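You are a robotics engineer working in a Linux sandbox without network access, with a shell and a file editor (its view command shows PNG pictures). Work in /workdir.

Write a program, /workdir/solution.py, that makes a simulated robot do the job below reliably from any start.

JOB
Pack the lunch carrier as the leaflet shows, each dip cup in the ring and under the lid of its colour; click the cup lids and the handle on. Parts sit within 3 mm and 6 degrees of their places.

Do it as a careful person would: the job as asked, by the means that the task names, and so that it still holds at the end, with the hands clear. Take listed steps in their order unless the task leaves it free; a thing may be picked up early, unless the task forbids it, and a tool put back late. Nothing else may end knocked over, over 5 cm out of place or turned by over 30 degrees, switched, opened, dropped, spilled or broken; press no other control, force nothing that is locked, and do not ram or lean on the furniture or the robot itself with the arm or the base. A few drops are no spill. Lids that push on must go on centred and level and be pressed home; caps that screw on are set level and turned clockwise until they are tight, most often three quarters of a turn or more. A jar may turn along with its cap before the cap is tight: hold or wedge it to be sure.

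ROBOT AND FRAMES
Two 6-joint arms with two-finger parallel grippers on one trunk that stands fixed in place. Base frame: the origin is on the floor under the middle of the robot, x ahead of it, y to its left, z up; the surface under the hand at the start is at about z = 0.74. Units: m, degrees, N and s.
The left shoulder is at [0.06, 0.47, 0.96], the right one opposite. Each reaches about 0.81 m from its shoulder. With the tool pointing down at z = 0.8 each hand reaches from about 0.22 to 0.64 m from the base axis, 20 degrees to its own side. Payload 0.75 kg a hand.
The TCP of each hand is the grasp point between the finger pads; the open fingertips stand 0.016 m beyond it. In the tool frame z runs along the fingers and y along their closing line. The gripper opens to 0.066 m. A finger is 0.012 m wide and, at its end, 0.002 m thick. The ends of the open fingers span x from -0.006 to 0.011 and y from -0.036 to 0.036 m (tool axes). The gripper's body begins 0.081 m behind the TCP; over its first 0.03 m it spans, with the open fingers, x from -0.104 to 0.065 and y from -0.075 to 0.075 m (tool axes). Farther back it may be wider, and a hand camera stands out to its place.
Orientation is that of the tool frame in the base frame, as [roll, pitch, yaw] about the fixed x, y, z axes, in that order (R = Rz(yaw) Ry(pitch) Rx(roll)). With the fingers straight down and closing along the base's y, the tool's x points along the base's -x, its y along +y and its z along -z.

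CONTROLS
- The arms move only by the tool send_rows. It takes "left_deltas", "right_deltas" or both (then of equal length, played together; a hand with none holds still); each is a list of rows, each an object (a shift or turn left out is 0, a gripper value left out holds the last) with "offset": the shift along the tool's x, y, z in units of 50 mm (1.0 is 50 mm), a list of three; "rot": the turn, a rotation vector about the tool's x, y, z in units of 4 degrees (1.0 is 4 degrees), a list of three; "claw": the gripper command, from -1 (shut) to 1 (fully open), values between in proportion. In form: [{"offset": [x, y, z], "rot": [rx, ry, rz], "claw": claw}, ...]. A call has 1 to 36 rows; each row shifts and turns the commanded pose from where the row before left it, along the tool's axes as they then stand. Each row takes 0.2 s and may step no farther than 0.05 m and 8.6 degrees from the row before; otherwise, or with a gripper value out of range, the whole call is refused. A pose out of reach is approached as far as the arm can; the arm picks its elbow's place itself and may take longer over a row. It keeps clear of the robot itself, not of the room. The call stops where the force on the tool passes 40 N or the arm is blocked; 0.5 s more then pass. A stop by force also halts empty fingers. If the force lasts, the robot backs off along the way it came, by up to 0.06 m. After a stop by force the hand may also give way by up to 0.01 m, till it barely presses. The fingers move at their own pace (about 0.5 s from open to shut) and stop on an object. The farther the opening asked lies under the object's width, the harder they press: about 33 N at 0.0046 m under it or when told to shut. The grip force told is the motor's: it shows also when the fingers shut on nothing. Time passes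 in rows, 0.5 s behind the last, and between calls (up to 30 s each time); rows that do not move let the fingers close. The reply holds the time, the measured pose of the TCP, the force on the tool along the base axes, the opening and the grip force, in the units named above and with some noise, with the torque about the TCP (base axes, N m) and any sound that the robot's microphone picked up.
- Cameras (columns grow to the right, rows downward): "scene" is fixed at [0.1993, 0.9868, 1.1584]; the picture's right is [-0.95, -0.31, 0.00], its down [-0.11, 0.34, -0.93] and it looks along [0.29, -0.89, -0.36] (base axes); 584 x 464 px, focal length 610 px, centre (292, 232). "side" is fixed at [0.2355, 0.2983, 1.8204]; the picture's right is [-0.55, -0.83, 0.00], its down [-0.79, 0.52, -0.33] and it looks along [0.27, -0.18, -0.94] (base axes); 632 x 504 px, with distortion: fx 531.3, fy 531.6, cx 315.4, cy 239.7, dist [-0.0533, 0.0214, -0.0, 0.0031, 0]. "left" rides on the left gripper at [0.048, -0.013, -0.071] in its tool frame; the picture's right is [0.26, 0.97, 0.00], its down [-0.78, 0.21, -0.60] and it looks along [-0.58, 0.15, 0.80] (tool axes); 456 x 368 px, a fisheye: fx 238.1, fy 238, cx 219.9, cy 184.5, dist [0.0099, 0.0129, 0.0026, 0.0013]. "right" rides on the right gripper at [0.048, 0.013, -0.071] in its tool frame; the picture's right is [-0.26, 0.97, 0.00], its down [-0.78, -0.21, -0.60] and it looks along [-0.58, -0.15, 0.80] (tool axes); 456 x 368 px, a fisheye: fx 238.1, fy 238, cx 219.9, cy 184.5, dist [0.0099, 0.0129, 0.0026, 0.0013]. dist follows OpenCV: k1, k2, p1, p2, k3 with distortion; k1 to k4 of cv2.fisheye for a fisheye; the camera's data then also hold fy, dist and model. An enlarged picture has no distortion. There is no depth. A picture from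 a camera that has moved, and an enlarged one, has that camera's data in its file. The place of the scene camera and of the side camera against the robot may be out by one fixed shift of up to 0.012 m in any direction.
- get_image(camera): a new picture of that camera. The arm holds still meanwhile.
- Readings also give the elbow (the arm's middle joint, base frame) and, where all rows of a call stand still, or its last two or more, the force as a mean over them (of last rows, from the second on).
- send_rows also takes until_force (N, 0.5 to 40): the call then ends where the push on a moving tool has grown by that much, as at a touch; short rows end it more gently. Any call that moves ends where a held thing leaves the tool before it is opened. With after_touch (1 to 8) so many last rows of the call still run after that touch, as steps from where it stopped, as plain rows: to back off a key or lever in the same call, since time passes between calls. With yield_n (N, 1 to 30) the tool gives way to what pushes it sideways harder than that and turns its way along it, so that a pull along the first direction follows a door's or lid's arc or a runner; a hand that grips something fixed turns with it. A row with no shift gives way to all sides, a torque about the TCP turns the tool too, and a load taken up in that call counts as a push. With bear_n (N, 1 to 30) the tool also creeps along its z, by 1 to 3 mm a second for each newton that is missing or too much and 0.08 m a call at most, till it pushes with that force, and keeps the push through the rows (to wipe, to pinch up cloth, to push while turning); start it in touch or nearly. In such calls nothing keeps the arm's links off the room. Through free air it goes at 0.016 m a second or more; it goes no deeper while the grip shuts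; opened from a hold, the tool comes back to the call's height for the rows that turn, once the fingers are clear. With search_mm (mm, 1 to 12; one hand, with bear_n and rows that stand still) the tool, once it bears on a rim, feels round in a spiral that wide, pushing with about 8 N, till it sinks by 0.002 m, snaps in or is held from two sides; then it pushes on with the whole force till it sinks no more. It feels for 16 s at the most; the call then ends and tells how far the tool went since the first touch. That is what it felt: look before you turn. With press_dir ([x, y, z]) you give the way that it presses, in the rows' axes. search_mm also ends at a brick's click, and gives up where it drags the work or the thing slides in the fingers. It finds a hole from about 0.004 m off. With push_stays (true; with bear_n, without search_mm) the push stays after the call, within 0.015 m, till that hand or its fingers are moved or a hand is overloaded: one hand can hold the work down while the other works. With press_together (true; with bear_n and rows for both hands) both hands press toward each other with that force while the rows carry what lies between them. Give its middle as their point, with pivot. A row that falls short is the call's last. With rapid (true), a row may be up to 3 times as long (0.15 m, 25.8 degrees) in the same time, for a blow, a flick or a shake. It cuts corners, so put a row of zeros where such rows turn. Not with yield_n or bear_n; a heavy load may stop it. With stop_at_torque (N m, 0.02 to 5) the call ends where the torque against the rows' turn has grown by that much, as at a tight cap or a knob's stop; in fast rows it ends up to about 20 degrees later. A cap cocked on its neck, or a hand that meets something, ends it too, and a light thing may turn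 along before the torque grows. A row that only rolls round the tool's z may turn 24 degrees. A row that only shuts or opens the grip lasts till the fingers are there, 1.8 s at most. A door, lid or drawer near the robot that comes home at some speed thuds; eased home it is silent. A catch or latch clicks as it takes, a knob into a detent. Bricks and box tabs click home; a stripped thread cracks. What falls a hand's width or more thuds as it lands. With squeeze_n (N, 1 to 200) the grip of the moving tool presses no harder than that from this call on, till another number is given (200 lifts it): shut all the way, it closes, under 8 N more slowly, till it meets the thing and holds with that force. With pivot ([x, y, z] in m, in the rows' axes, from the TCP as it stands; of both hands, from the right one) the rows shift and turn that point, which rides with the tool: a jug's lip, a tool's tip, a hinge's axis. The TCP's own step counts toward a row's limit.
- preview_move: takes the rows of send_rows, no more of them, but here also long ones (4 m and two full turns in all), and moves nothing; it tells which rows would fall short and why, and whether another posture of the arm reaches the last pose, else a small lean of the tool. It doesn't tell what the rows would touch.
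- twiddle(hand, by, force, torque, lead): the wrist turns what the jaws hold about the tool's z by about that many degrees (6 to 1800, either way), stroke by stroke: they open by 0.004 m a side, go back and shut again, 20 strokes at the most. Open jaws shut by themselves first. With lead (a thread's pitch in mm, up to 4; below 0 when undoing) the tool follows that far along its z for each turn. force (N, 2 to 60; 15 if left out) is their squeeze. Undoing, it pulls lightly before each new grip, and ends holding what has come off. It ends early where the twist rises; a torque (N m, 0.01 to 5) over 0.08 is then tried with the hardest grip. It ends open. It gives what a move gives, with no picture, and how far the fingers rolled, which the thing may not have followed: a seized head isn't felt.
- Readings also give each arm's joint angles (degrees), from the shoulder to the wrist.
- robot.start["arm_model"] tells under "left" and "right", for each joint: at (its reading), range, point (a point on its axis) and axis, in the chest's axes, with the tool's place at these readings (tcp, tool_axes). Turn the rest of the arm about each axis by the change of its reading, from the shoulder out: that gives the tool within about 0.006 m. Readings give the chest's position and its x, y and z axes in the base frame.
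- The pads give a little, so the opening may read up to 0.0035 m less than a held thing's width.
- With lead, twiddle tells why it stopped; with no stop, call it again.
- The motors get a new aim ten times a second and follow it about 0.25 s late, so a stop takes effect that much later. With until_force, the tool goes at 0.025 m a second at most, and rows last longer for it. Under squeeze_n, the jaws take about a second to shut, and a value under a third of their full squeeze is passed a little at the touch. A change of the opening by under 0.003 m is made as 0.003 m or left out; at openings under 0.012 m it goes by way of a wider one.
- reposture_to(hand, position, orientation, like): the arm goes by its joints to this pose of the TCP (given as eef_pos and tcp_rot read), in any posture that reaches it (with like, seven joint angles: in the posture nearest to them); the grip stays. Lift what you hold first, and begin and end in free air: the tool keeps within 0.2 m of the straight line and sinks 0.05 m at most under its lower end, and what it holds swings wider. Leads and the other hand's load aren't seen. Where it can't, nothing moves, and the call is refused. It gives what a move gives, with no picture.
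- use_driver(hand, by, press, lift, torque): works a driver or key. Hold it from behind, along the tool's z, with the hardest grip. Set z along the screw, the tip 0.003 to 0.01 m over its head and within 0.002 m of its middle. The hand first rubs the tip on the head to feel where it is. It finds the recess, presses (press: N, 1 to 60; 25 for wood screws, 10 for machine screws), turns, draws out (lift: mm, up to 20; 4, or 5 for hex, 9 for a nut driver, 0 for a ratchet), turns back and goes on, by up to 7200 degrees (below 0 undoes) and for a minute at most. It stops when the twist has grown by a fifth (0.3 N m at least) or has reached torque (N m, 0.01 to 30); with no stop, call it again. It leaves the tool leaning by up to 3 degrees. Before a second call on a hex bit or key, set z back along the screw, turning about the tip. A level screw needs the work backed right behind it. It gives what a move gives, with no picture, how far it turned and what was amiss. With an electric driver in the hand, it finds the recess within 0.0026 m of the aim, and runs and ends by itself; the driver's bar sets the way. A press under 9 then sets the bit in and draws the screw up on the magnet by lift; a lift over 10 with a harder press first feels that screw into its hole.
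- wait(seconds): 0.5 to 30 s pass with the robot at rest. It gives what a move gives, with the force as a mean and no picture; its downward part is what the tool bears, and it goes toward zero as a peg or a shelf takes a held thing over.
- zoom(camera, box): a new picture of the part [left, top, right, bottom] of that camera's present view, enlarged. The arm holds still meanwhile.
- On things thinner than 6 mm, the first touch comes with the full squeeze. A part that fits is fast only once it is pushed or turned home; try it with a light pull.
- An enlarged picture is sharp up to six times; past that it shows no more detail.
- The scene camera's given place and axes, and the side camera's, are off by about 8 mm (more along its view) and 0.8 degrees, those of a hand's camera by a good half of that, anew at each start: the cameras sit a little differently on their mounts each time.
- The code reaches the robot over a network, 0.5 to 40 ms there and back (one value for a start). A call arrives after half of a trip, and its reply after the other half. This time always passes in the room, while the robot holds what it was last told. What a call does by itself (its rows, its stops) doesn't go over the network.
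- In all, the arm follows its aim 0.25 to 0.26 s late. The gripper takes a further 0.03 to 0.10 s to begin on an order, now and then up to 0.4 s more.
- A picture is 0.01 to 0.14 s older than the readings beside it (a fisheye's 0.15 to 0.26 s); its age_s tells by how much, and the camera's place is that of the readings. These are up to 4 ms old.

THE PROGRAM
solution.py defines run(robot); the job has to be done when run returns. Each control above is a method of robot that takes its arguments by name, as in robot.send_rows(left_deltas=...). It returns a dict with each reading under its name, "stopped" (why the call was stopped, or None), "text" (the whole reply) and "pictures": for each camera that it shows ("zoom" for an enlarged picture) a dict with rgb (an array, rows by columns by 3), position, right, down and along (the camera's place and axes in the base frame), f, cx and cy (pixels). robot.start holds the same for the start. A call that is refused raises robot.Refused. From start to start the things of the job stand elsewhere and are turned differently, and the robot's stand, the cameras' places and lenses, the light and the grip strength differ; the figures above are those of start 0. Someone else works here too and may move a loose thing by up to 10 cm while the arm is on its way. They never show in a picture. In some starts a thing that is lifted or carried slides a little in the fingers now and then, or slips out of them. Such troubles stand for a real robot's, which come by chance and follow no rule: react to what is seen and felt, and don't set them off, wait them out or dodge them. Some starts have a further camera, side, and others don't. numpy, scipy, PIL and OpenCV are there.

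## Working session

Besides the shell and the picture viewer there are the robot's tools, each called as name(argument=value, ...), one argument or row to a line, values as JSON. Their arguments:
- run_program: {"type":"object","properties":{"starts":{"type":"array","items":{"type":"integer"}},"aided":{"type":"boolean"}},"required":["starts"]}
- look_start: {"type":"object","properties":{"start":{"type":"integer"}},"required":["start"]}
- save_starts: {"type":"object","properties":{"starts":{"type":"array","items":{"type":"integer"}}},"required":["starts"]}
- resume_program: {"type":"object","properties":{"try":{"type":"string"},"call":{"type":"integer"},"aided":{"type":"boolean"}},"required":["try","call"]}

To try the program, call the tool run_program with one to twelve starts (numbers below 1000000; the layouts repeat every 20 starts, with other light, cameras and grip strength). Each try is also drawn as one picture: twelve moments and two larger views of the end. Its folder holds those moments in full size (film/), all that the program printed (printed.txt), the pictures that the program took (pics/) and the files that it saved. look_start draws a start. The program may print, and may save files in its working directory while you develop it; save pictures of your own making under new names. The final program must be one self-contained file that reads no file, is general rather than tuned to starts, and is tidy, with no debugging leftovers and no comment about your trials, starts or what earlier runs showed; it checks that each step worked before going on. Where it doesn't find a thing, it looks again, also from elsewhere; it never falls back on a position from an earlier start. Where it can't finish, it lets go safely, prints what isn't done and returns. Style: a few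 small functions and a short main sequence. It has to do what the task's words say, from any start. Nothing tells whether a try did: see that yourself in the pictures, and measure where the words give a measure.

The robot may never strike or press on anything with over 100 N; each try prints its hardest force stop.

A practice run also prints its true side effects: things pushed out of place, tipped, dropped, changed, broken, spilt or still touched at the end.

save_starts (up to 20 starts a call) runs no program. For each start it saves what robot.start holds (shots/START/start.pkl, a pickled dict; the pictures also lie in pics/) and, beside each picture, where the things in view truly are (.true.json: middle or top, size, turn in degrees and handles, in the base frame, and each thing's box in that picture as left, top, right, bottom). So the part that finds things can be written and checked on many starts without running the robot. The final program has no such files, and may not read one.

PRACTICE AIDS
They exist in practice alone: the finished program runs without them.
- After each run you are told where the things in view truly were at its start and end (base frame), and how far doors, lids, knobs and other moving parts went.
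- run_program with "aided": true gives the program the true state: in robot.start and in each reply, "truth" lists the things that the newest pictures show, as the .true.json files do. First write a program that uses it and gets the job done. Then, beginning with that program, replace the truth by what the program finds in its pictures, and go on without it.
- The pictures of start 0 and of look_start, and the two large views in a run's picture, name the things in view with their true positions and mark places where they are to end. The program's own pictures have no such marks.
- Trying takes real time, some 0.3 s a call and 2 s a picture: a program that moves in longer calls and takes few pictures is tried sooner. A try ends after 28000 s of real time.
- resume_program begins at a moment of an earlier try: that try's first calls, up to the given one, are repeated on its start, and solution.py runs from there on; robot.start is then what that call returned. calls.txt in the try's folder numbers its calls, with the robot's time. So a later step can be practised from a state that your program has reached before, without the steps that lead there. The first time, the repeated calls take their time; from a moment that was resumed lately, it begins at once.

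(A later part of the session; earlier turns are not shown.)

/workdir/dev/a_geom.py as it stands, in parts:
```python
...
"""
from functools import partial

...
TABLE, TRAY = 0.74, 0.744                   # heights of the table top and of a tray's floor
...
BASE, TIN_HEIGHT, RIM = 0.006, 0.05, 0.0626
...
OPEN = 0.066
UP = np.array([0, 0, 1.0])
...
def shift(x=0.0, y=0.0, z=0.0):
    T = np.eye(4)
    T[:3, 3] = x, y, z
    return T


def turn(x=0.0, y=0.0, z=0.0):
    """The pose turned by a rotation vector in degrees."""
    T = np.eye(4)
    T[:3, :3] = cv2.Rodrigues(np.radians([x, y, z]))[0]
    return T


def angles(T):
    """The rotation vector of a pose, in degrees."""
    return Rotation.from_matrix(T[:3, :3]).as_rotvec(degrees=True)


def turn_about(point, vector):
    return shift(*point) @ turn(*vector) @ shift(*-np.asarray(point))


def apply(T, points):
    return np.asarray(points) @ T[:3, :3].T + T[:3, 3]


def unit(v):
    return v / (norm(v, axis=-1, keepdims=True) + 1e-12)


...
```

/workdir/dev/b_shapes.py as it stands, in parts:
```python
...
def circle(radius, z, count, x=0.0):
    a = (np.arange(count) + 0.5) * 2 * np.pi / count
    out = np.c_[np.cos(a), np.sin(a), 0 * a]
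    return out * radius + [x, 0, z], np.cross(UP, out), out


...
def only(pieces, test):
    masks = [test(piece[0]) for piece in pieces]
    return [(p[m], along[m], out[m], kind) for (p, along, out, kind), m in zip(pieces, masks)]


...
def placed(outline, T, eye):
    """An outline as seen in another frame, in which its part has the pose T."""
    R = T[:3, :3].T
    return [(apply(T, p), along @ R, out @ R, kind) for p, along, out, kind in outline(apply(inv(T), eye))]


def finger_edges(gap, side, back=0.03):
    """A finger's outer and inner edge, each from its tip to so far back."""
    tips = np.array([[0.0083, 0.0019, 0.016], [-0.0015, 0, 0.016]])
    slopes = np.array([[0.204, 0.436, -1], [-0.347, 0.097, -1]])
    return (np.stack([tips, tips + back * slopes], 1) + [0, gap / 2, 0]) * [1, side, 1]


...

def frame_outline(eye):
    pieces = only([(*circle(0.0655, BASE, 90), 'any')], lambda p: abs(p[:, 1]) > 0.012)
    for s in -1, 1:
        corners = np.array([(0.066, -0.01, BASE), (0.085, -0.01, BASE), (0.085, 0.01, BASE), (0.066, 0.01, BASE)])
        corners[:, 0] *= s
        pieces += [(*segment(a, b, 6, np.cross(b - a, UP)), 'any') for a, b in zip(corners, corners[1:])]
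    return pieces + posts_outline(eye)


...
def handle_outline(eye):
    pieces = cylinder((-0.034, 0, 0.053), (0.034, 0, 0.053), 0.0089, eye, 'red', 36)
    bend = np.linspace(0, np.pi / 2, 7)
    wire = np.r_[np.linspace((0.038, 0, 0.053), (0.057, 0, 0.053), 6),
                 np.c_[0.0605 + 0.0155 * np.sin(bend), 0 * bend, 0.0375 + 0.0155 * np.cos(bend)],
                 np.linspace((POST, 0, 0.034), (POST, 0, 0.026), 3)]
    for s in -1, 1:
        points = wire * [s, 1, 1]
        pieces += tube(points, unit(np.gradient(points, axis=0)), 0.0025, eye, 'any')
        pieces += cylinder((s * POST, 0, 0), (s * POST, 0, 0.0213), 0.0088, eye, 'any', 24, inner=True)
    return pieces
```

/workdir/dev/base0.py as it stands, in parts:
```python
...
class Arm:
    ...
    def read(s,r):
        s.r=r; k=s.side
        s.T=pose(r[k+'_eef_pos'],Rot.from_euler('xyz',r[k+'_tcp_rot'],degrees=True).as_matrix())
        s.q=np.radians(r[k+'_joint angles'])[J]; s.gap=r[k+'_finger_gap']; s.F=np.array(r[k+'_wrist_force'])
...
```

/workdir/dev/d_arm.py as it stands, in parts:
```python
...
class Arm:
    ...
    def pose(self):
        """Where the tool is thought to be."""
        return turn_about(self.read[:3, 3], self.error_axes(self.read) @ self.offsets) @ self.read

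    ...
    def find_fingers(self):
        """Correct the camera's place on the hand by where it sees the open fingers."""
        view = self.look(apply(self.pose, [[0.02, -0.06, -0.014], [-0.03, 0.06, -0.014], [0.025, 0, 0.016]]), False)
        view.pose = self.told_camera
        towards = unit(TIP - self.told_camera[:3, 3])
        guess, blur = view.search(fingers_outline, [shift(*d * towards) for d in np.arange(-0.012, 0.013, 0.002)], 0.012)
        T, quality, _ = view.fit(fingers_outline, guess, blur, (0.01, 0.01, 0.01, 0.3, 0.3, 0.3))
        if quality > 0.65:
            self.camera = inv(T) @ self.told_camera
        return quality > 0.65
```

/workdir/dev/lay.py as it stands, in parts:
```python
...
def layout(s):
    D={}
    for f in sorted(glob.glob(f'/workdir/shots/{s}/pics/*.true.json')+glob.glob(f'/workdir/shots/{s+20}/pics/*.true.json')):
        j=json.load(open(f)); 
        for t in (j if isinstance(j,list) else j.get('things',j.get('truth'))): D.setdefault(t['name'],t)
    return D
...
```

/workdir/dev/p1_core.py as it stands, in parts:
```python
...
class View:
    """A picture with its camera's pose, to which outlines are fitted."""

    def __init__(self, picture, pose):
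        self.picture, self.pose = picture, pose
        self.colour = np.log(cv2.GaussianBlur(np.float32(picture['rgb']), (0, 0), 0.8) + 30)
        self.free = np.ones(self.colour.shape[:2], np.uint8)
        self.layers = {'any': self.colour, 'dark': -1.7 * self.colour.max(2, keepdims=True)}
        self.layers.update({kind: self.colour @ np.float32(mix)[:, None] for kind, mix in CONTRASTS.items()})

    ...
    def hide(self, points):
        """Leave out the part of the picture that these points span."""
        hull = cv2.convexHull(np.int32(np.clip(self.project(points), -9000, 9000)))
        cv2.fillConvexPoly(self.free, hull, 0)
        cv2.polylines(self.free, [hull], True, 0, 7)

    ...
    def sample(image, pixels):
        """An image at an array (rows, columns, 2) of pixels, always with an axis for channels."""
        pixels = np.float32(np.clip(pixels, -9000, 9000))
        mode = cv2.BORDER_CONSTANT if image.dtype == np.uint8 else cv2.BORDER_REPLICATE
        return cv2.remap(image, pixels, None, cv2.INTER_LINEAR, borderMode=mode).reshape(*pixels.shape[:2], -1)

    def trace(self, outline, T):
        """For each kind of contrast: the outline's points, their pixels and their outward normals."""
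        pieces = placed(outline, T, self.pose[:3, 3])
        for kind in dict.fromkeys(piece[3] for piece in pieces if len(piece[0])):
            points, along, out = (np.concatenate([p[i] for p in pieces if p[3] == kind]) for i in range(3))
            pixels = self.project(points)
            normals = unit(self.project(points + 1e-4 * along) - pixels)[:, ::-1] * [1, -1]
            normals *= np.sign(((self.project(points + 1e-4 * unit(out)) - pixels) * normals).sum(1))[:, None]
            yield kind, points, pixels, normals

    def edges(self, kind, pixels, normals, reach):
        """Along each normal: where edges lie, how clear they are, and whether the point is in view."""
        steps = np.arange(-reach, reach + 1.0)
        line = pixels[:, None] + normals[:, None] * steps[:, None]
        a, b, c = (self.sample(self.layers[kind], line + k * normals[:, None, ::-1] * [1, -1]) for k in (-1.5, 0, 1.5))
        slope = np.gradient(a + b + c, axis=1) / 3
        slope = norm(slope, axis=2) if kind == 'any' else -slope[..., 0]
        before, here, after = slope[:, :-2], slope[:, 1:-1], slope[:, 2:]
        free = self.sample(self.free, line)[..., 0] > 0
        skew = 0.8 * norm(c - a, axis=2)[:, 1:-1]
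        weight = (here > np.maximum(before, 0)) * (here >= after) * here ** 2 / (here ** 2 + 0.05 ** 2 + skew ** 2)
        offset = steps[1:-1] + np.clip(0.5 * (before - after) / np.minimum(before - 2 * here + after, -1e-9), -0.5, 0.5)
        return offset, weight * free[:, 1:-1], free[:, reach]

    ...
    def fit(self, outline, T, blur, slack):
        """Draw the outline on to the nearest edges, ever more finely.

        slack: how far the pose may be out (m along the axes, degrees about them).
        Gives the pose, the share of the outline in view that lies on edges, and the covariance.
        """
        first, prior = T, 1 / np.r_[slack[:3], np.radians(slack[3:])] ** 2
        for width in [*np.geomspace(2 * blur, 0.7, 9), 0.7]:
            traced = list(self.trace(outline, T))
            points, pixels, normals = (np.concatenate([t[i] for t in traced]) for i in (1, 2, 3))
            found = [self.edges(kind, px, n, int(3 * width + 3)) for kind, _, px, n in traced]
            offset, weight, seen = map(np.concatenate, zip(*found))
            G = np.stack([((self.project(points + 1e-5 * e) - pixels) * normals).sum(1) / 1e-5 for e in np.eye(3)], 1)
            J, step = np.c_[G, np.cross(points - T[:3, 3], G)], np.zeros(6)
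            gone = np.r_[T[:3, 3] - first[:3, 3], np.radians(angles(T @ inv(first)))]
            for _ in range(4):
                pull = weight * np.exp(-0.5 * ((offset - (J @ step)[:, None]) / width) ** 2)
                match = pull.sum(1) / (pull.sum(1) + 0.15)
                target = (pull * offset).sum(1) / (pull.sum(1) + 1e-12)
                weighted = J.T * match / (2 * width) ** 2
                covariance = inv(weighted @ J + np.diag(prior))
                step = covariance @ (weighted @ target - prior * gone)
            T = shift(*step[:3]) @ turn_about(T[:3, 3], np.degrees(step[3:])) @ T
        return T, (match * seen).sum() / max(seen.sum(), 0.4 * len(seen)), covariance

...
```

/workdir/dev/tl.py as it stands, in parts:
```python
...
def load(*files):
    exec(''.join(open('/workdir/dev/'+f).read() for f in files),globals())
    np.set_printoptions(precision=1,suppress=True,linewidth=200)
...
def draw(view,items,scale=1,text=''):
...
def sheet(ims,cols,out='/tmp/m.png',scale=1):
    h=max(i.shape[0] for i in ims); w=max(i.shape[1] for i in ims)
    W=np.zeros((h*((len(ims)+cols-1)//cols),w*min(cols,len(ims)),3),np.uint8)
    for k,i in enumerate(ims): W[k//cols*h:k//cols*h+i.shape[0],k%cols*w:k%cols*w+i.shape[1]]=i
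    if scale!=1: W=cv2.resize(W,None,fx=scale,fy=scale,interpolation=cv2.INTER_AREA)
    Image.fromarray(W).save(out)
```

View /tmp/m.png

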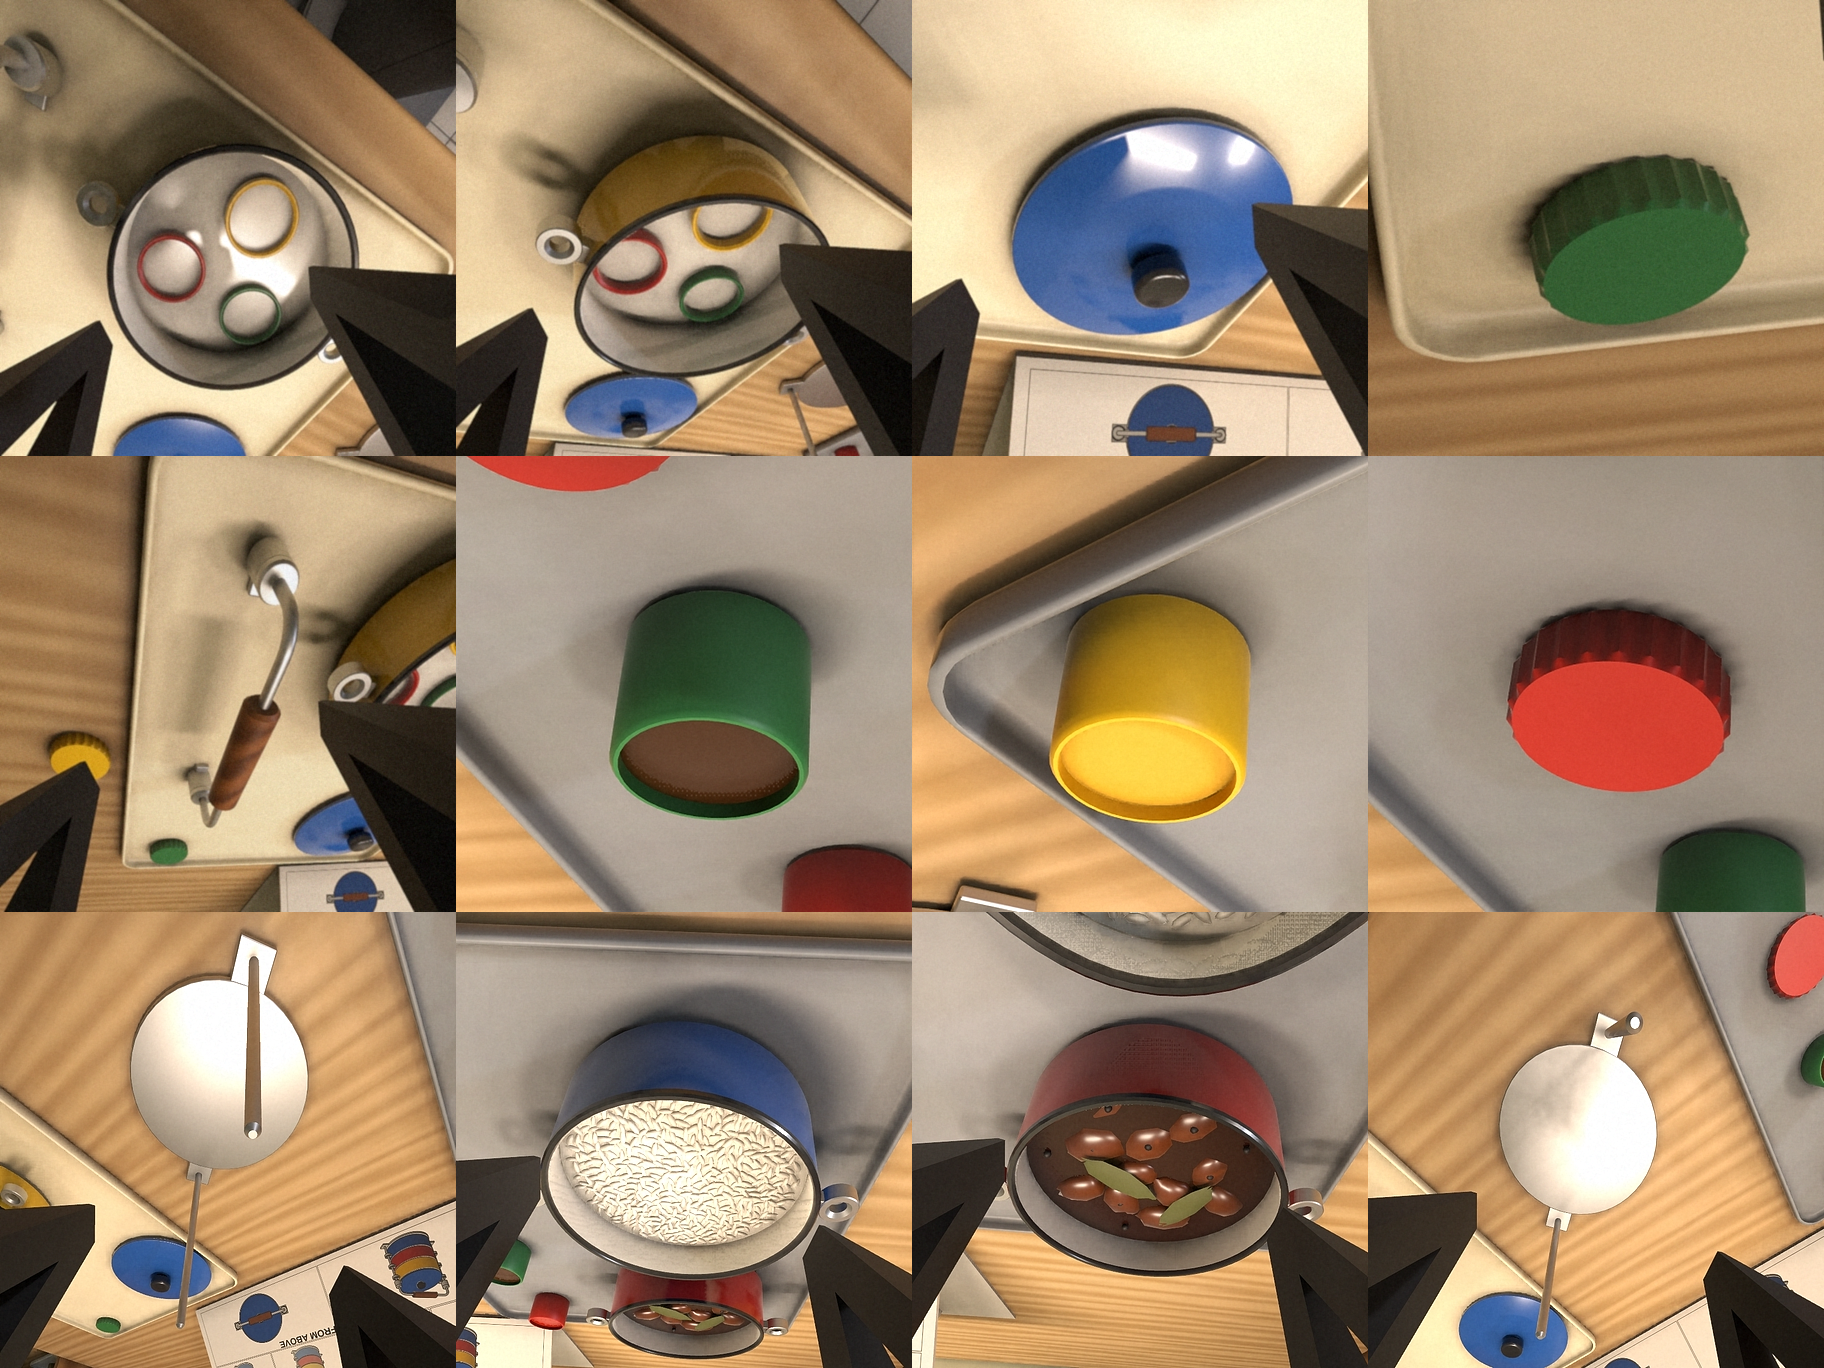

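```bash
cd /workdir; cat > dev/c_view.py <<'E'
# ---------------------------------------------------------------- pictures

# Hue, least chroma and hue tolerance of each paint, in the plane of log(R / G) and log(G / B).
PAINTS = {'red': (0, 0.45, 18), 'wood': (27, 0.45, 16), 'yellow': (80, 0.7, 16), 'green': (145, 0.25, 30),
          'blue': (229, 0.3, 30), 'pale': (235, -0.35, 180)}


class View:
    """A picture with its camera's pose, to which outlines are fitted."""

    def __init__(self, picture, pose):
        self.picture, self.pose = picture, pose
        colour = np.log(cv2.GaussianBlur(np.float32(picture['rgb']), (0, 0), 0.8) + 30)
        chroma = colour[..., 0] - colour[..., 1] + 1j * (colour[..., 1] - colour[..., 2])
        self.free = np.ones(chroma.shape, np.uint8)
        self.layers, self.paint = {'any': colour, 'dark': -1.7 * colour.max(2)}, {}
        for kind, (hue, least, tolerance) in PAINTS.items():
            turned = chroma * np.exp(-1j * np.radians(hue))
            self.layers[kind] = np.float32(2.5 * turned.real)
            self.paint[kind] = np.uint8((turned.real > least) & (abs(np.angle(turned, deg=True)) <= tolerance))

    def project(self, points):
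        p, local = self.picture, (np.asarray(points) - self.pose[:3, 3]) @ self.pose[:3, :3]
        scale = 1 / np.maximum(local[..., 2], 1e-3)
        if p.get('model') == 'fisheye':
            r = np.hypot(local[..., 0], local[..., 1]) + 1e-12
            angle = np.arctan2(r, local[..., 2])
            scale = angle * np.polyval([*p['dist'][::-1], 1], angle ** 2) / r
        return local[..., :2] * scale[..., None] * [p['f'], p.get('fy', p['f'])] + [p['cx'] - 0.5, p['cy'] - 0.5]

    def hide(self, points):
        """Leave out the part of the picture that these points span."""
        hull = cv2.convexHull(np.int32(np.clip(self.project(points), -9000, 9000)))
        cv2.fillConvexPoly(self.free, hull, 0)
        cv2.polylines(self.free, [hull], True, 0, 7)

    @staticmethod
    def sample(image, pixels):
        """An image at an array (rows, columns, 2) of pixels, always with an axis for channels."""
        pixels = np.float32(np.clip(pixels, -9000, 9000))
        mode = cv2.BORDER_CONSTANT if image.dtype == np.uint8 else cv2.BORDER_REPLICATE
        return cv2.remap(image, pixels, None, cv2.INTER_LINEAR, borderMode=mode).reshape(*pixels.shape[:2], -1)

    def sees(self, points):
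        return self.sample(self.free, self.project(points)[None])[0, :, 0] > 0

    def trace(self, outline, T):
        """For each kind of contrast: the outline's points, their pixels and their outward normals."""
        pieces = placed(outline, T, self.pose[:3, 3])
        for kind in dict.fromkeys(piece[3] for piece in pieces if len(piece[0])):
            points, along, out = (np.concatenate([p[i] for p in pieces if p[3] == kind]) for i in range(3))
            pixels = self.project(points)
            normals = unit(self.project(points + 1e-4 * along) - pixels)[:, ::-1] * [1, -1]
            normals *= np.sign(((self.project(points + 1e-4 * unit(out)) - pixels) * normals).sum(1))[:, None]
            yield kind, points, pixels, normals

    def patches(self, colour, z):
        """The middles of the patches of a paint, taken to lie at this height over the table."""
        grid = np.stack(np.meshgrid(np.arange(0.2, 0.8, 0.002), np.arange(-0.6, 0.8, 0.002), z), -1)[:, :, 0]
        mask = self.sample(self.paint[colour] * self.free, self.project(grid))
        _, _, stats, middles = cv2.connectedComponentsWithStats(mask)
        return [grid[round(row), round(column)] for (column, row), area in zip(middles[1:], stats[1:, 4]) if area > 50]

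    def painted(self, outline, T):
        """The share of the outline's coloured edges in view that have their paint just inside."""
        hits = [self.sample(self.paint[kind], (pixels - 2 * normals)[None])[0, self.sees(points), 0]
                for kind, points, pixels, normals in self.trace(outline, T) if kind in PAINTS]
        return np.concatenate(hits + [[0]]).mean()

    def search(self, outline, poses, span, fineness=14, level=False):
        """Of these poses, each moved by up to span across the view or level, the one best on edges."""
        middle = poses[0][:3, 3]
        across = np.linalg.svd([middle - self.pose[:3, 3]])[2][1:]
        pixel = 1e-3 / norm(self.project(middle + 1e-3 * across) - self.project(middle), axis=1).mean()
        blur = max(1.2, span / pixel / fineness)
        steps = np.linspace(-span, span, 2 * int(span / (1.3 * blur * pixel) + 0.5) + 1)
        moves = np.stack(np.meshgrid(steps, steps), -1).reshape(-1, 2) @ (np.eye(2, 3) if level else across)
        slopes, best = {}, (-1, poses[0])
        for T in poses:
            score, count = 0, 0
            for kind, points, _, normals in self.trace(outline, T):
                if kind not in slopes:
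                    soft = cv2.GaussianBlur(self.layers[kind], (0, 0), blur)
                    slopes[kind] = [cv2.Sobel(soft, cv2.CV_32F, *d, scale=blur / 8) for d in ((1, 0), (0, 1))]
                at = self.project(points + moves[:, None])
                gx, gy = (self.sample(g, at) for g in slopes[kind])
                slope = gx * normals[:, :1] + gy * normals[:, 1:]
                slope = (slope ** 2).sum(2) if kind == 'any' else np.minimum(slope[..., 0], 0) ** 2
                skew = ((gx * normals[:, 1:] - gy * normals[:, :1]) ** 2).sum(2)
                free = self.sample(self.free, at)[..., 0] > 0
                score = score + np.where(free, slope / (slope + 0.04 ** 2 + 6 * skew), 0.2).sum(1)
                count += len(points)
            if score.max() / count > best[0]:
                best = score.max() / count, shift(*moves[score.argmax()]) @ T
        return best[1], blur, best[0]

    def edges(self, kind, pixels, normals, reach):
        """Along each normal: where edges lie, how clear they are, and whether the point is in view."""
        steps = np.arange(-reach, reach + 1.0)
        line = pixels[:, None] + normals[:, None] * steps[:, None]
        a, b, c = (self.sample(self.layers[kind], line + k * normals[:, None, ::-1] * [1, -1]) for k in (-1.5, 0, 1.5))
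        slope = np.gradient(a + b + c, axis=1) / 3
        slope = norm(slope, axis=2) if kind == 'any' else -slope[..., 0]
        before, here, after = slope[:, :-2], slope[:, 1:-1], slope[:, 2:]
        free = self.sample(self.free, line)[..., 0] > 0
        skew = 0.8 * norm(c - a, axis=2)[:, 1:-1]
        weight = (here > np.maximum(before, 0)) * (here >= after) * here ** 2 / (here ** 2 + 0.05 ** 2 + skew ** 2)
        offset = steps[1:-1] + np.clip(0.5 * (before - after) / np.minimum(before - 2 * here + after, -1e-9), -0.5, 0.5)
        return offset, weight * free[:, 1:-1], free[:, reach]

    def fit(self, outline, T, blur, slack):
        """Draw the outline on to the nearest edges, ever more finely.

        slack: how far the pose may be out (m along the axes, degrees about them).
        Gives the pose, the share of the outline in view that lies on edges, and the covariance.
        """
        first, prior = T, 1 / np.r_[slack[:3], np.radians(slack[3:])] ** 2
        for width in [*np.geomspace(2 * blur, 0.7, 9), 0.7]:
            traced = list(self.trace(outline, T))
            points, pixels, normals = (np.concatenate([t[i] for t in traced]) for i in (1, 2, 3))
            found = [self.edges(kind, px, n, int(3 * width + 3)) for kind, _, px, n in traced]
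            offset, weight, seen = map(np.concatenate, zip(*found))
            G = np.stack([((self.project(points + 1e-5 * e) - pixels) * normals).sum(1) / 1e-5 for e in np.eye(3)], 1)
            J, step = np.c_[G, np.cross(points - T[:3, 3], G)], np.zeros(6)
            gone = np.r_[T[:3, 3] - first[:3, 3], np.radians(angles(T @ inv(first)))]
            for _ in range(4):
                pull = weight * np.exp(-0.5 * ((offset - (J @ step)[:, None]) / width) ** 2)
                match = pull.sum(1) / (pull.sum(1) + 0.15)
                target = (pull * offset).sum(1) / (pull.sum(1) + 1e-12)
                weighted = J.T * match / (2 * width) ** 2
                covariance = inv(weighted @ J + np.diag(prior))
                step = covariance @ (weighted @ target - prior * gone)
            T = shift(*step[:3]) @ turn_about(T[:3, 3], np.degrees(step[3:])) @ T
        return T, (match * seen).sum() / max(seen.sum(), 0.4 * len(seen)), covariance

    def locate(self, outline, poses, span, tilt=4.0):
        T, blur, _ = self.search(outline, poses, span)
        return self.fit(outline, T, blur + 0.5, (0.015, 0.015, 0.015, tilt, tilt, 5))


E
python - <<'E'
s=open('/workdir/dev/b_shapes.py').read()
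s=s.replace("0.0089, eye, 'red', 36)","0.0089, eye, 'wood', 36)")
s=s.replace("""def frame_outline(eye):
    pieces = only([(*circle(0.0655, BASE, 90), 'any')], lambda p: abs(p[:, 1]) > 0.012)""","""def disc_outline(eye):
    return [(*circle(0.0655, BASE, 90), 'pale')]


def frame_outline(eye):
    pieces = only(disc_outline(eye), lambda p: abs(p[:, 1]) > 0.012)""")
open('/workdir/dev/b_shapes.py','w').write(s)
s=open('/workdir/dev/d_arm.py').read()
s=s.replace("guess, blur = view.search","guess, blur, _ = view.search")
open('/workdir/dev/d_arm.py','w').write(s)
E
cat > dev/e_world.py <<'E'


# ---------------------------------------------------------------- finding the parts

Part = namedtuple('Part', 'outline colour height key rests', defaults=(None, [np.eye(4)]))
COLOURS = 'red', 'yellow', 'green'
LYING = shift(z=0.0095) @ turn(x=90) @ shift(z=-0.053)
PARTS = {
    'left tray': Part(tray_outline, None, 0.013),
    'right tray': Part(tray_outline, None, 0.013),
    'frame': Part(frame_outline, None, BASE, disc_outline),
    'lid': Part(lid_outline, 'blue', 0.01),
    'handle': Part(handle_outline, 'wood', 0.053, None, [np.eye(4), LYING, turn(z=180) @ LYING]),
    **{c + ' tin': Part(partial(tin_outline, c), c, 0.025, rim_outline) for c in ('blue', 'red', 'yellow')},
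    **{c + ' cup': Part(partial(cup_outline, c), c, 0.014) for c in COLOURS},
    **{c + ' cap': Part(partial(cap_outline, c), c, 0.006) for c in COLOURS},
}


def sightings(view, name):
    """The places in a wide picture where a part may be, as (quality, pose), the likeliest first."""
    part, guesses = PARTS[name], []
    for rest in part.rests:
        floor = TRAY if part.colour else TABLE
        if part.colour:
            spots = view.patches(part.colour, floor + apply(rest, part.height * UP)[2])
        else:
            spots = np.array([(x, y, floor) for x in np.arange(0.34, 0.66, 0.1) for y in np.arange(-0.4, 0.7, 0.1)])
            spots = spots[view.sees(spots)]
        for x, y, _ in spots:
            T, span, yaws = shift(x, y, floor), 0.014, [0]
            if part.key or not part.colour:
                T, _, score = view.search(part.key or part.outline, [T], 0.07, 25, level=True)
                span = 0.004
                if score < 0.3:
                    continue
            if part.key or name == 'handle':
                yaws = np.arange(-90, 90, 5)
                span = min(span, 0.007)
            guesses.append(view.search(part.outline, [T @ turn(z=a) @ rest for a in yaws], span, level=True))
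    found = []
    for T, blur, score in sorted(guesses, key=lambda g: -g[2])[:4]:
        T, quality, _ = view.fit(part.outline, T, blur + 0.5, (0.01, 0.01, 0.004, 2, 2, 5))
        found.append((quality, view.painted(part.outline, T), score, T))
    return sorted(found, key=lambda f: -f[0])
E
sed -i 's/^from functools import partial/from collections import namedtuple\nfrom functools import partial/' dev/a_geom.py
cat > /tmp/f.py <<'E'
exec(open('/workdir/dev/tl.py').read()); load('a_geom.py','b_shapes.py','c_view.py','d_arm.py','e_world.py')
sys.path.insert(0,'/workdir/dev'); from lay import layout
NAMES={'left tray':'rice and adobo tray','right tray':'carrier lid tray','frame':'carrier frame','lid':'carrier lid','handle':'carrier handle','blue tin':'blue rice tin','red tin':'red adobo tin','yellow tin':'yellow dip tin',**{c+' cup':c+' dip cup' for c in COLOURS},**{c+' cap':c+' cup lid' for c in COLOURS}}
def views(s):
    D=pickle.load(open(f'/workdir/runs/007_start{s}/data.pkl','rb'))
    for d in D:
        cam=d['cam'] if norm(d['cam'][:3,3]-d['told'][:3,3])<.0115 else d['told']
        v=View(d['pic'],d['read']@cam)
        for sg in(-1,1):
            edges = np.concatenate([finger_edges(OPEN, sg, back) for back in (0.02, 0.04, 0.07)]).reshape(-1, 3)
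            v.hide(apply(d['read'], np.r_[edges, [[-0.03, sg * (OPEN / 2 + 0.035), -0.05]]]))
        yield v
if __name__=='__main__':
  res=[]
  for s in map(int,sys.argv[1:]):
    tr=layout(s); ims=[]
    for k,v in enumerate(views(s)):
        items=[]
        for n in PARTS:
            t0=time.time(); F=sightings(v,n); dt=time.time()-t0
            for q,p,sc,T in F:
                c=apply(T,UP*(.03 if n=='handle' else 0))
                e=norm(c[:2]-tr[NAMES[n]]['centre'][:2]) if NAMES[n] in tr else np.nan
                res.append((s,k,n,q,p,sc,e,dt,T))
                if q>.55 and p>.3: items.append((PARTS[n].outline,T,(0,255,0) if e<.04 else (255,0,255)))
        ims.append(draw(v,items,1.4))
    sheet(ims,3,f'/tmp/s{s}.png')
  pickle.dump(res,open(f'/tmp/res{sys.argv[1]}.pkl','wb'))
E
cp /tmp/f.py dev/t_survey.py; export OMP_NUM_THREADS=1; time (python dev/t_survey.py 1 2 4 6 9 & python dev/t_survey.py 12 13 14 18 19; wait)
cat > dev/t_res.py <<'E'
import pickle,numpy as np
R=pickle.load(open('/tmp/res1.pkl','rb'))+pickle.load(open('/tmp/res12.pkl','rb'))
for n in dict.fromkeys(r[2] for r in R):
    print(n,'time %.2f'%np.mean([r[7] for r in R if r[2]==n]))
    for tag,ok in(('  true ',1),('  false',0)):
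        o=[]
        for s in sorted({r[0] for r in R}):
            c=[r for r in R if r[0]==s and r[2]==n and (r[6]<.04)==ok and r[4]>.3]
            b=max(c,key=lambda r:r[3]) if c else None
            o.append('%2d/%2d/%2d'%(b[3]*100,b[4]*100,b[5]*100) if b else '   --   ')
        print(tag,*o)
E
python dev/t_res.py
```

```text
left tray time 0.59
  true  79/98/31    --    74/98/60 83/98/31 81/98/47 79/98/60 78/96/64 72/97/54 83/98/38 81/98/56
  false 80/98/48 82/98/45 75/98/48 82/98/52 83/98/44 83/98/56 82/98/32 82/98/43 81/98/51 81/98/32
right tray time 0.59
  true  80/98/48 82/98/45 75/98/48 82/98/52 83/98/44 83/98/56 80/98/33 82/98/43 81/98/51 81/98/32
  false 79/98/31 69/98/32 74/98/60 83/98/31 81/98/47 79/98/60 82/98/32 72/97/54 83/98/38 81/98/56
frame time 1.36
  true  78/98/70 81/98/46 80/98/61 82/98/40 80/98/71 79/98/45 78/98/76 80/98/59 76/98/60 78/98/52
  false 39/98/53 70/98/36 46/98/31 77/98/34 46/98/38 42/98/30 74/97/44 48/98/48 77/98/44 44/98/29
handle time 1.39
  true     --    47/35/45 60/95/58 67/54/52 56/59/45    --    60/49/55 58/34/53    --       --   
  false 35/61/26 41/56/42 49/87/29 50/55/41    --    27/30/26 58/65/53 42/35/44 34/43/32 28/32/25
red cup time 0.10
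  true  80/98/95 80/30/64 80/98/94 81/98/93 83/98/96 78/98/93 80/98/95 80/98/94 79/93/62 74/98/96
  false 65/73/85 84/98/94 80/98/95 83/94/47 81/98/94 74/98/92 80/98/94 77/98/90 82/98/70 75/46/91
yellow cup time 0.08
  true  85/33/95 85/97/58 85/76/98 84/98/94 75/60/65 85/68/94    --       --    83/43/94 81/93/82
  false 59/98/87 53/67/85 55/67/80 80/98/71 82/92/91 77/96/61 62/71/89 57/69/87 57/76/42 53/67/79
green cup time 0.06
  true  80/52/50 76/38/54 73/35/56 68/35/57    --    78/76/65    --    69/68/59 74/44/56 70/80/59
  false 80/98/90 45/53/74 79/97/46 74/43/52 56/69/86 51/66/77 51/60/82 48/58/81 52/66/84 78/79/88
red cap time 0.12
  true  79/97/85 85/98/96 85/98/94 83/98/93 84/98/95 84/98/90 83/98/92 83/98/88 81/98/90 77/98/86
  false 62/97/57 65/57/53 53/38/57 79/98/88 54/69/90 64/96/44 65/97/46 60/96/38 65/81/49 43/66/76
yellow cap time 0.08
  true  82/98/93 55/63/90 80/98/89 60/54/91 77/76/95 69/92/82 61/66/93 58/66/94 71/96/45 74/98/85
  false 45/40/36 73/91/61 53/66/78 65/74/48 34/53/50 63/52/72 58/97/83 45/49/80 65/94/58 63/62/77
green cap time 0.07
  true  61/84/95 50/45/87 53/54/89 51/53/89 59/66/91 71/98/80 52/63/78 51/46/88 53/59/91 68/67/79
  false 60/54/54 53/31/42 56/30/60 48/47/41    --    52/87/36    --    34/30/54 62/42/46 46/33/58
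lid time 0.11
  true  85/84/95 85/68/82 84/90/88 85/87/95 85/90/93 86/91/94 85/76/94 84/89/88 85/89/90 85/70/79
  false    --    78/94/62 37/30/25 55/97/30 44/44/28 29/30/26    --       --    84/85/70    --   
blue tin time 0.45
  true     --       --       --       --       --       --       --       --       --       --   
  false    --       --       --       --       --       --       --       --       --       --   
yellow tin time 0.49
  true     --    66/39/41    --       --       --       --       --       --       --       --   
  false    --       --       --       --       --       --       --       --       --       --   
red tin time 0.48
  true     --    48/64/37    --    55/31/35    --    58/47/33    --       --       --       --   
  false    --       --       --       --       --       --       --       --       --       --   
real	2m27.113s
user	4m35.980s
sys	0m7.279s
```

View /tmp/s13.png

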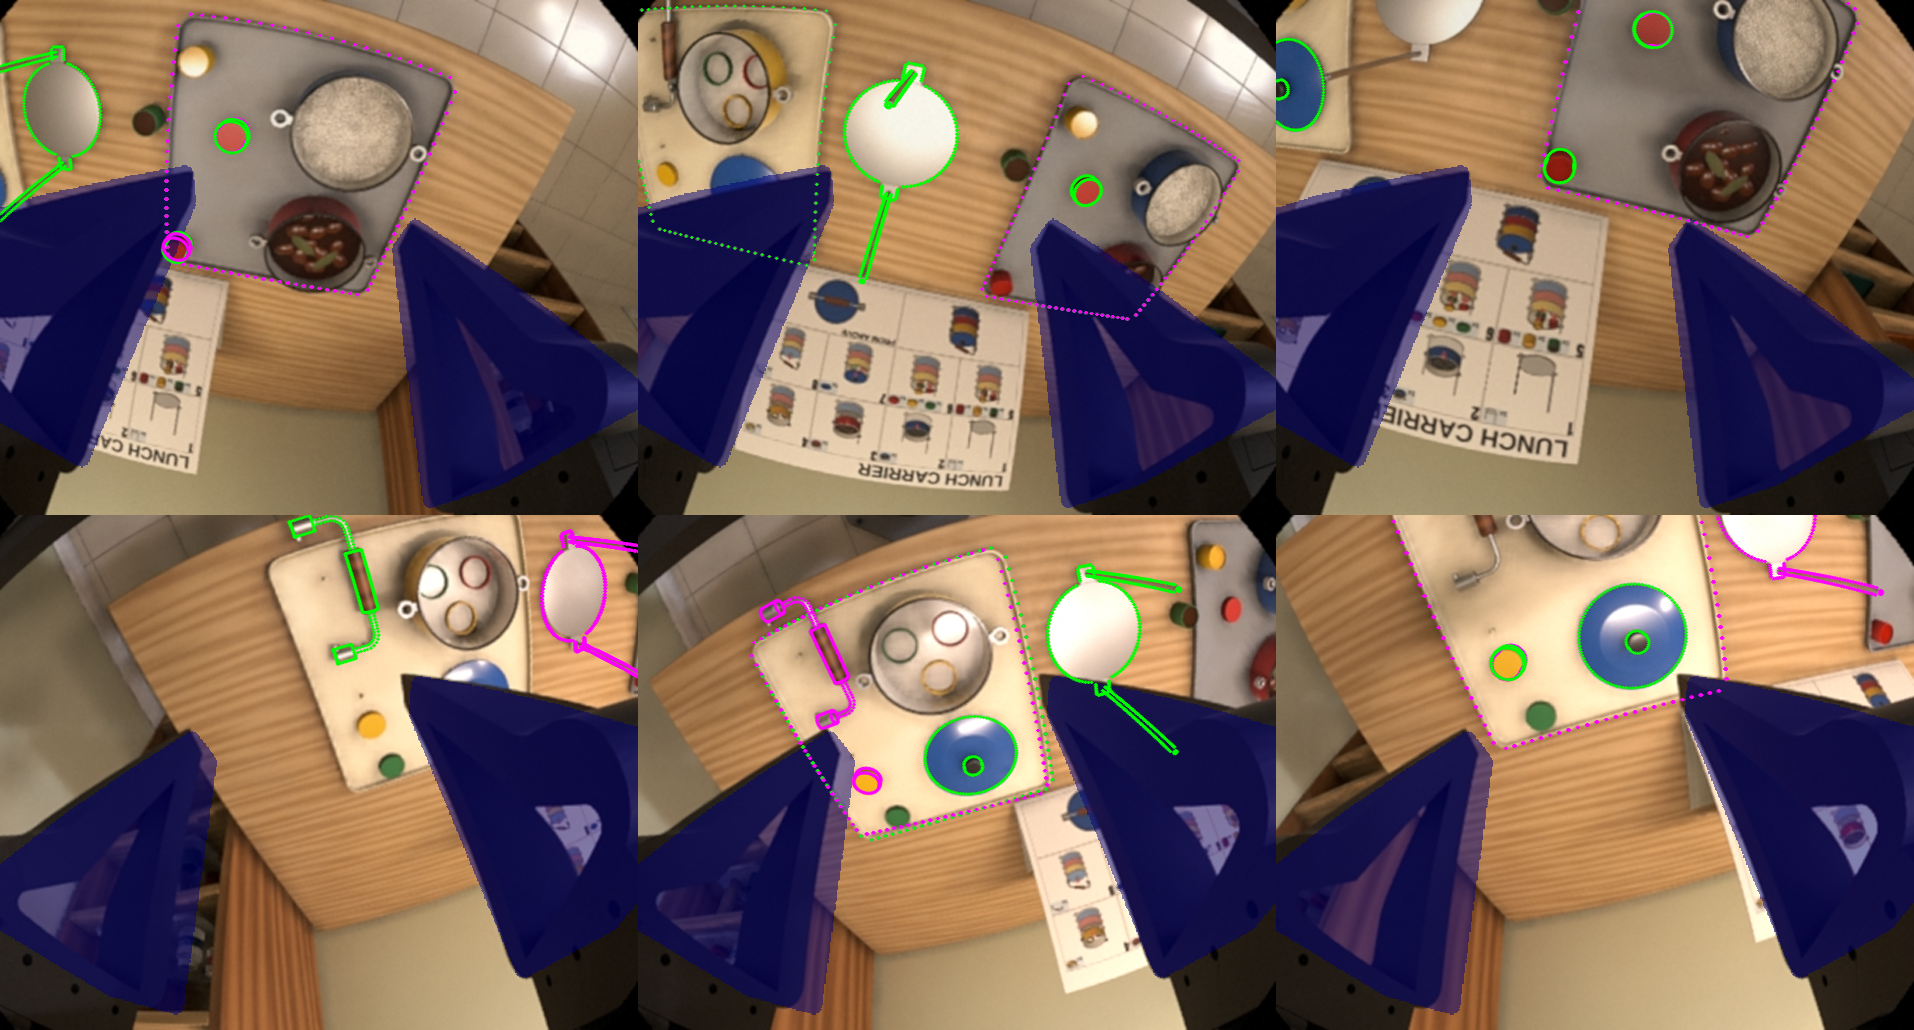

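```bash
cd /workdir; cat > /tmp/f.py <<'E'
__name__='x'; exec(open('/workdir/dev/t_survey.py').read())
np.set_printoptions(precision=2)
import collections
for s in (1,2,4,6,9,12,13,14,18,19):
    tr=layout(s); out=collections.defaultdict(list); t0=time.time()
    for k,v in enumerate(views(s)):
        spots=np.array([(x, y, TRAY) for x in np.arange(0.34, 0.66, 0.1) for y in np.arange(-0.4, 0.7, 0.1)]); seen=[]
        for p in spots[v.sees(spots)]:
            T,b,sc=v.search(rim_outline,[shift(*p)],.06,25,level=True)
            if sc<.3: continue
            n=min(('blue tin','red tin','yellow tin','lid','frame'),key=lambda n:norm(T[:2,3]-tr[NAMES[n]]['centre'][:2]))
            if n in seen: continue
            seen.append(n)
            T,q,_=v.fit(rim_outline,T,b+.5,(.01,.01,.004,2,2,5))
            pts,_,o=circle(.0636,.025,60); e=apply(inv(T),v.pose[:3,3]); m=((e-pts)*o).sum(1)>.05
            P=apply(T,pts[m]); P=P[v.sees(P)] if len(P) else P
            if len(P)>3:
                c=v.sample(v.layers['any'],v.project(P)[None])[0]; ch=np.median(c[:,0]-c[:,1])+1j*np.median(c[:,1]-c[:,2])
                out[n].append('%d/%d %3d:%.2f'%(sc*100,q*100,np.angle(ch,deg=True)%360,abs(ch)))
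            else: out[n].append('%d/%d -'%(sc*100,q*100))
    print(s,'%.1fs'%(time.time()-t0))
    for n in out: print('   ',n,*out[n],sep=' | ')
E
OMP_NUM_THREADS=1 python /tmp/f.py
```

```text
1 7.2s
    | blue tin | 49/66 - | 44/67 241:0.17 | 31/70 248:0.10
    | red tin | 36/57   1:0.29 | 36/50  10:0.23
    | yellow tin | 42/70  75:0.67 | 35/66  62:0.42 | 46/66 -
    | lid | 30/54  67:0.18 | 33/57  66:0.18 | 32/59  57:0.18 | 30/48 -
    | frame | 30/47  53:0.37
2 7.6s
    | frame | 32/54  56:0.41
    | blue tin | 45/61 265:0.05 | 31/39  52:0.13 | 49/75 248:0.16
    | red tin | 31/33  45:0.10 | 31/34  46:0.11
    | yellow tin | 44/79  73:0.77 | 38/68  66:0.57 | 41/62  67:0.48 | 35/53 -
    | lid | 33/56  69:0.24
4 8.8s
    | frame | 30/48  50:0.34
    | blue tin | 39/62 - | 33/34  17:0.06 | 44/68 248:0.23
    | red tin | 39/53   2:0.36 | 41/55   3:0.29
    | yellow tin | 32/33  53:0.28 | 33/63  61:0.61 | 44/53 -
    | lid | 36/58  54:0.24
6 8.9s
    | blue tin | 40/70 - | 43/67 266:0.08
    | lid | 30/56  64:0.22 | 30/33  61:0.18
    | red tin | 41/60 - | 32/29  33:0.09
    | yellow tin | 51/72 - | 60/75  67:0.55
9 9.7s
    | blue tin | 52/67 - | 46/75 252:0.17 | 35/71 258:0.14
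    | red tin | 43/59   3:0.38 | 30/39  21:0.06
    | yellow tin | 55/80  67:0.56 | 49/72  61:0.43 | 47/73 -
    | lid | 33/50  58:0.21
    | frame | 31/46  53:0.36 | 30/49  52:0.35
12 9.5s
    | blue tin | 44/63 251:0.22 | 30/36  44:0.07 | 40/74 -
    | red tin | 32/61   5:0.55 | 31/52  32:0.07
    | yellow tin | 42/75  69:0.63 | 38/61  67:0.41 | 56/80  70:0.49 | 43/73 -
    | frame | 33/45  55:0.37
    | lid | 36/54  64:0.19 | 34/39  64:0.18
13 8.0s
    | blue tin | 30/59  18:0.05 | 31/35  43:0.11 | 39/63 253:0.14
    | red tin | 37/53   9:0.43 | 33/29  42:0.12
    | yellow tin | 52/73  67:0.61 | 35/69  58:0.48 | 31/71 - | 32/63 -
    | lid | 32/48  59:0.27
14 7.3s
    | blue tin | 51/62  10:0.06 | 34/46 251:0.13 | 38/75 242:0.23
    | red tin | 40/53   7:0.43 | 44/57   8:0.45
    | yellow tin | 41/70  63:0.53 | 37/29  54:0.21 | 44/65 -
    | frame | 30/45  54:0.40 | 31/44  52:0.39
18 7.0s
    | blue tin | 56/70 - | 32/68 254:0.11
    | red tin | 32/30  45:0.09 | 43/57 -
    | yellow tin | 39/73  65:0.52 | 33/63 - | 52/79  67:0.41
    | lid | 36/64  89:0.15 | 32/52  88:0.18 | 30/41  74:0.17
    | frame | 33/43  57:0.38
19 7.3s
    | blue tin | 49/62  10:0.04 | 43/64 250:0.17 | 39/67 240:0.25
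    | lid | 31/53  63:0.24 | 34/46  64:0.22 | 32/51  65:0.19
    | red tin | 36/47   8:0.37 | 30/35  38:0.10 | 42/57   9:0.46
    | yellow tin | 44/67  63:0.49 | 39/75  60:0.47 | 49/71 -
```

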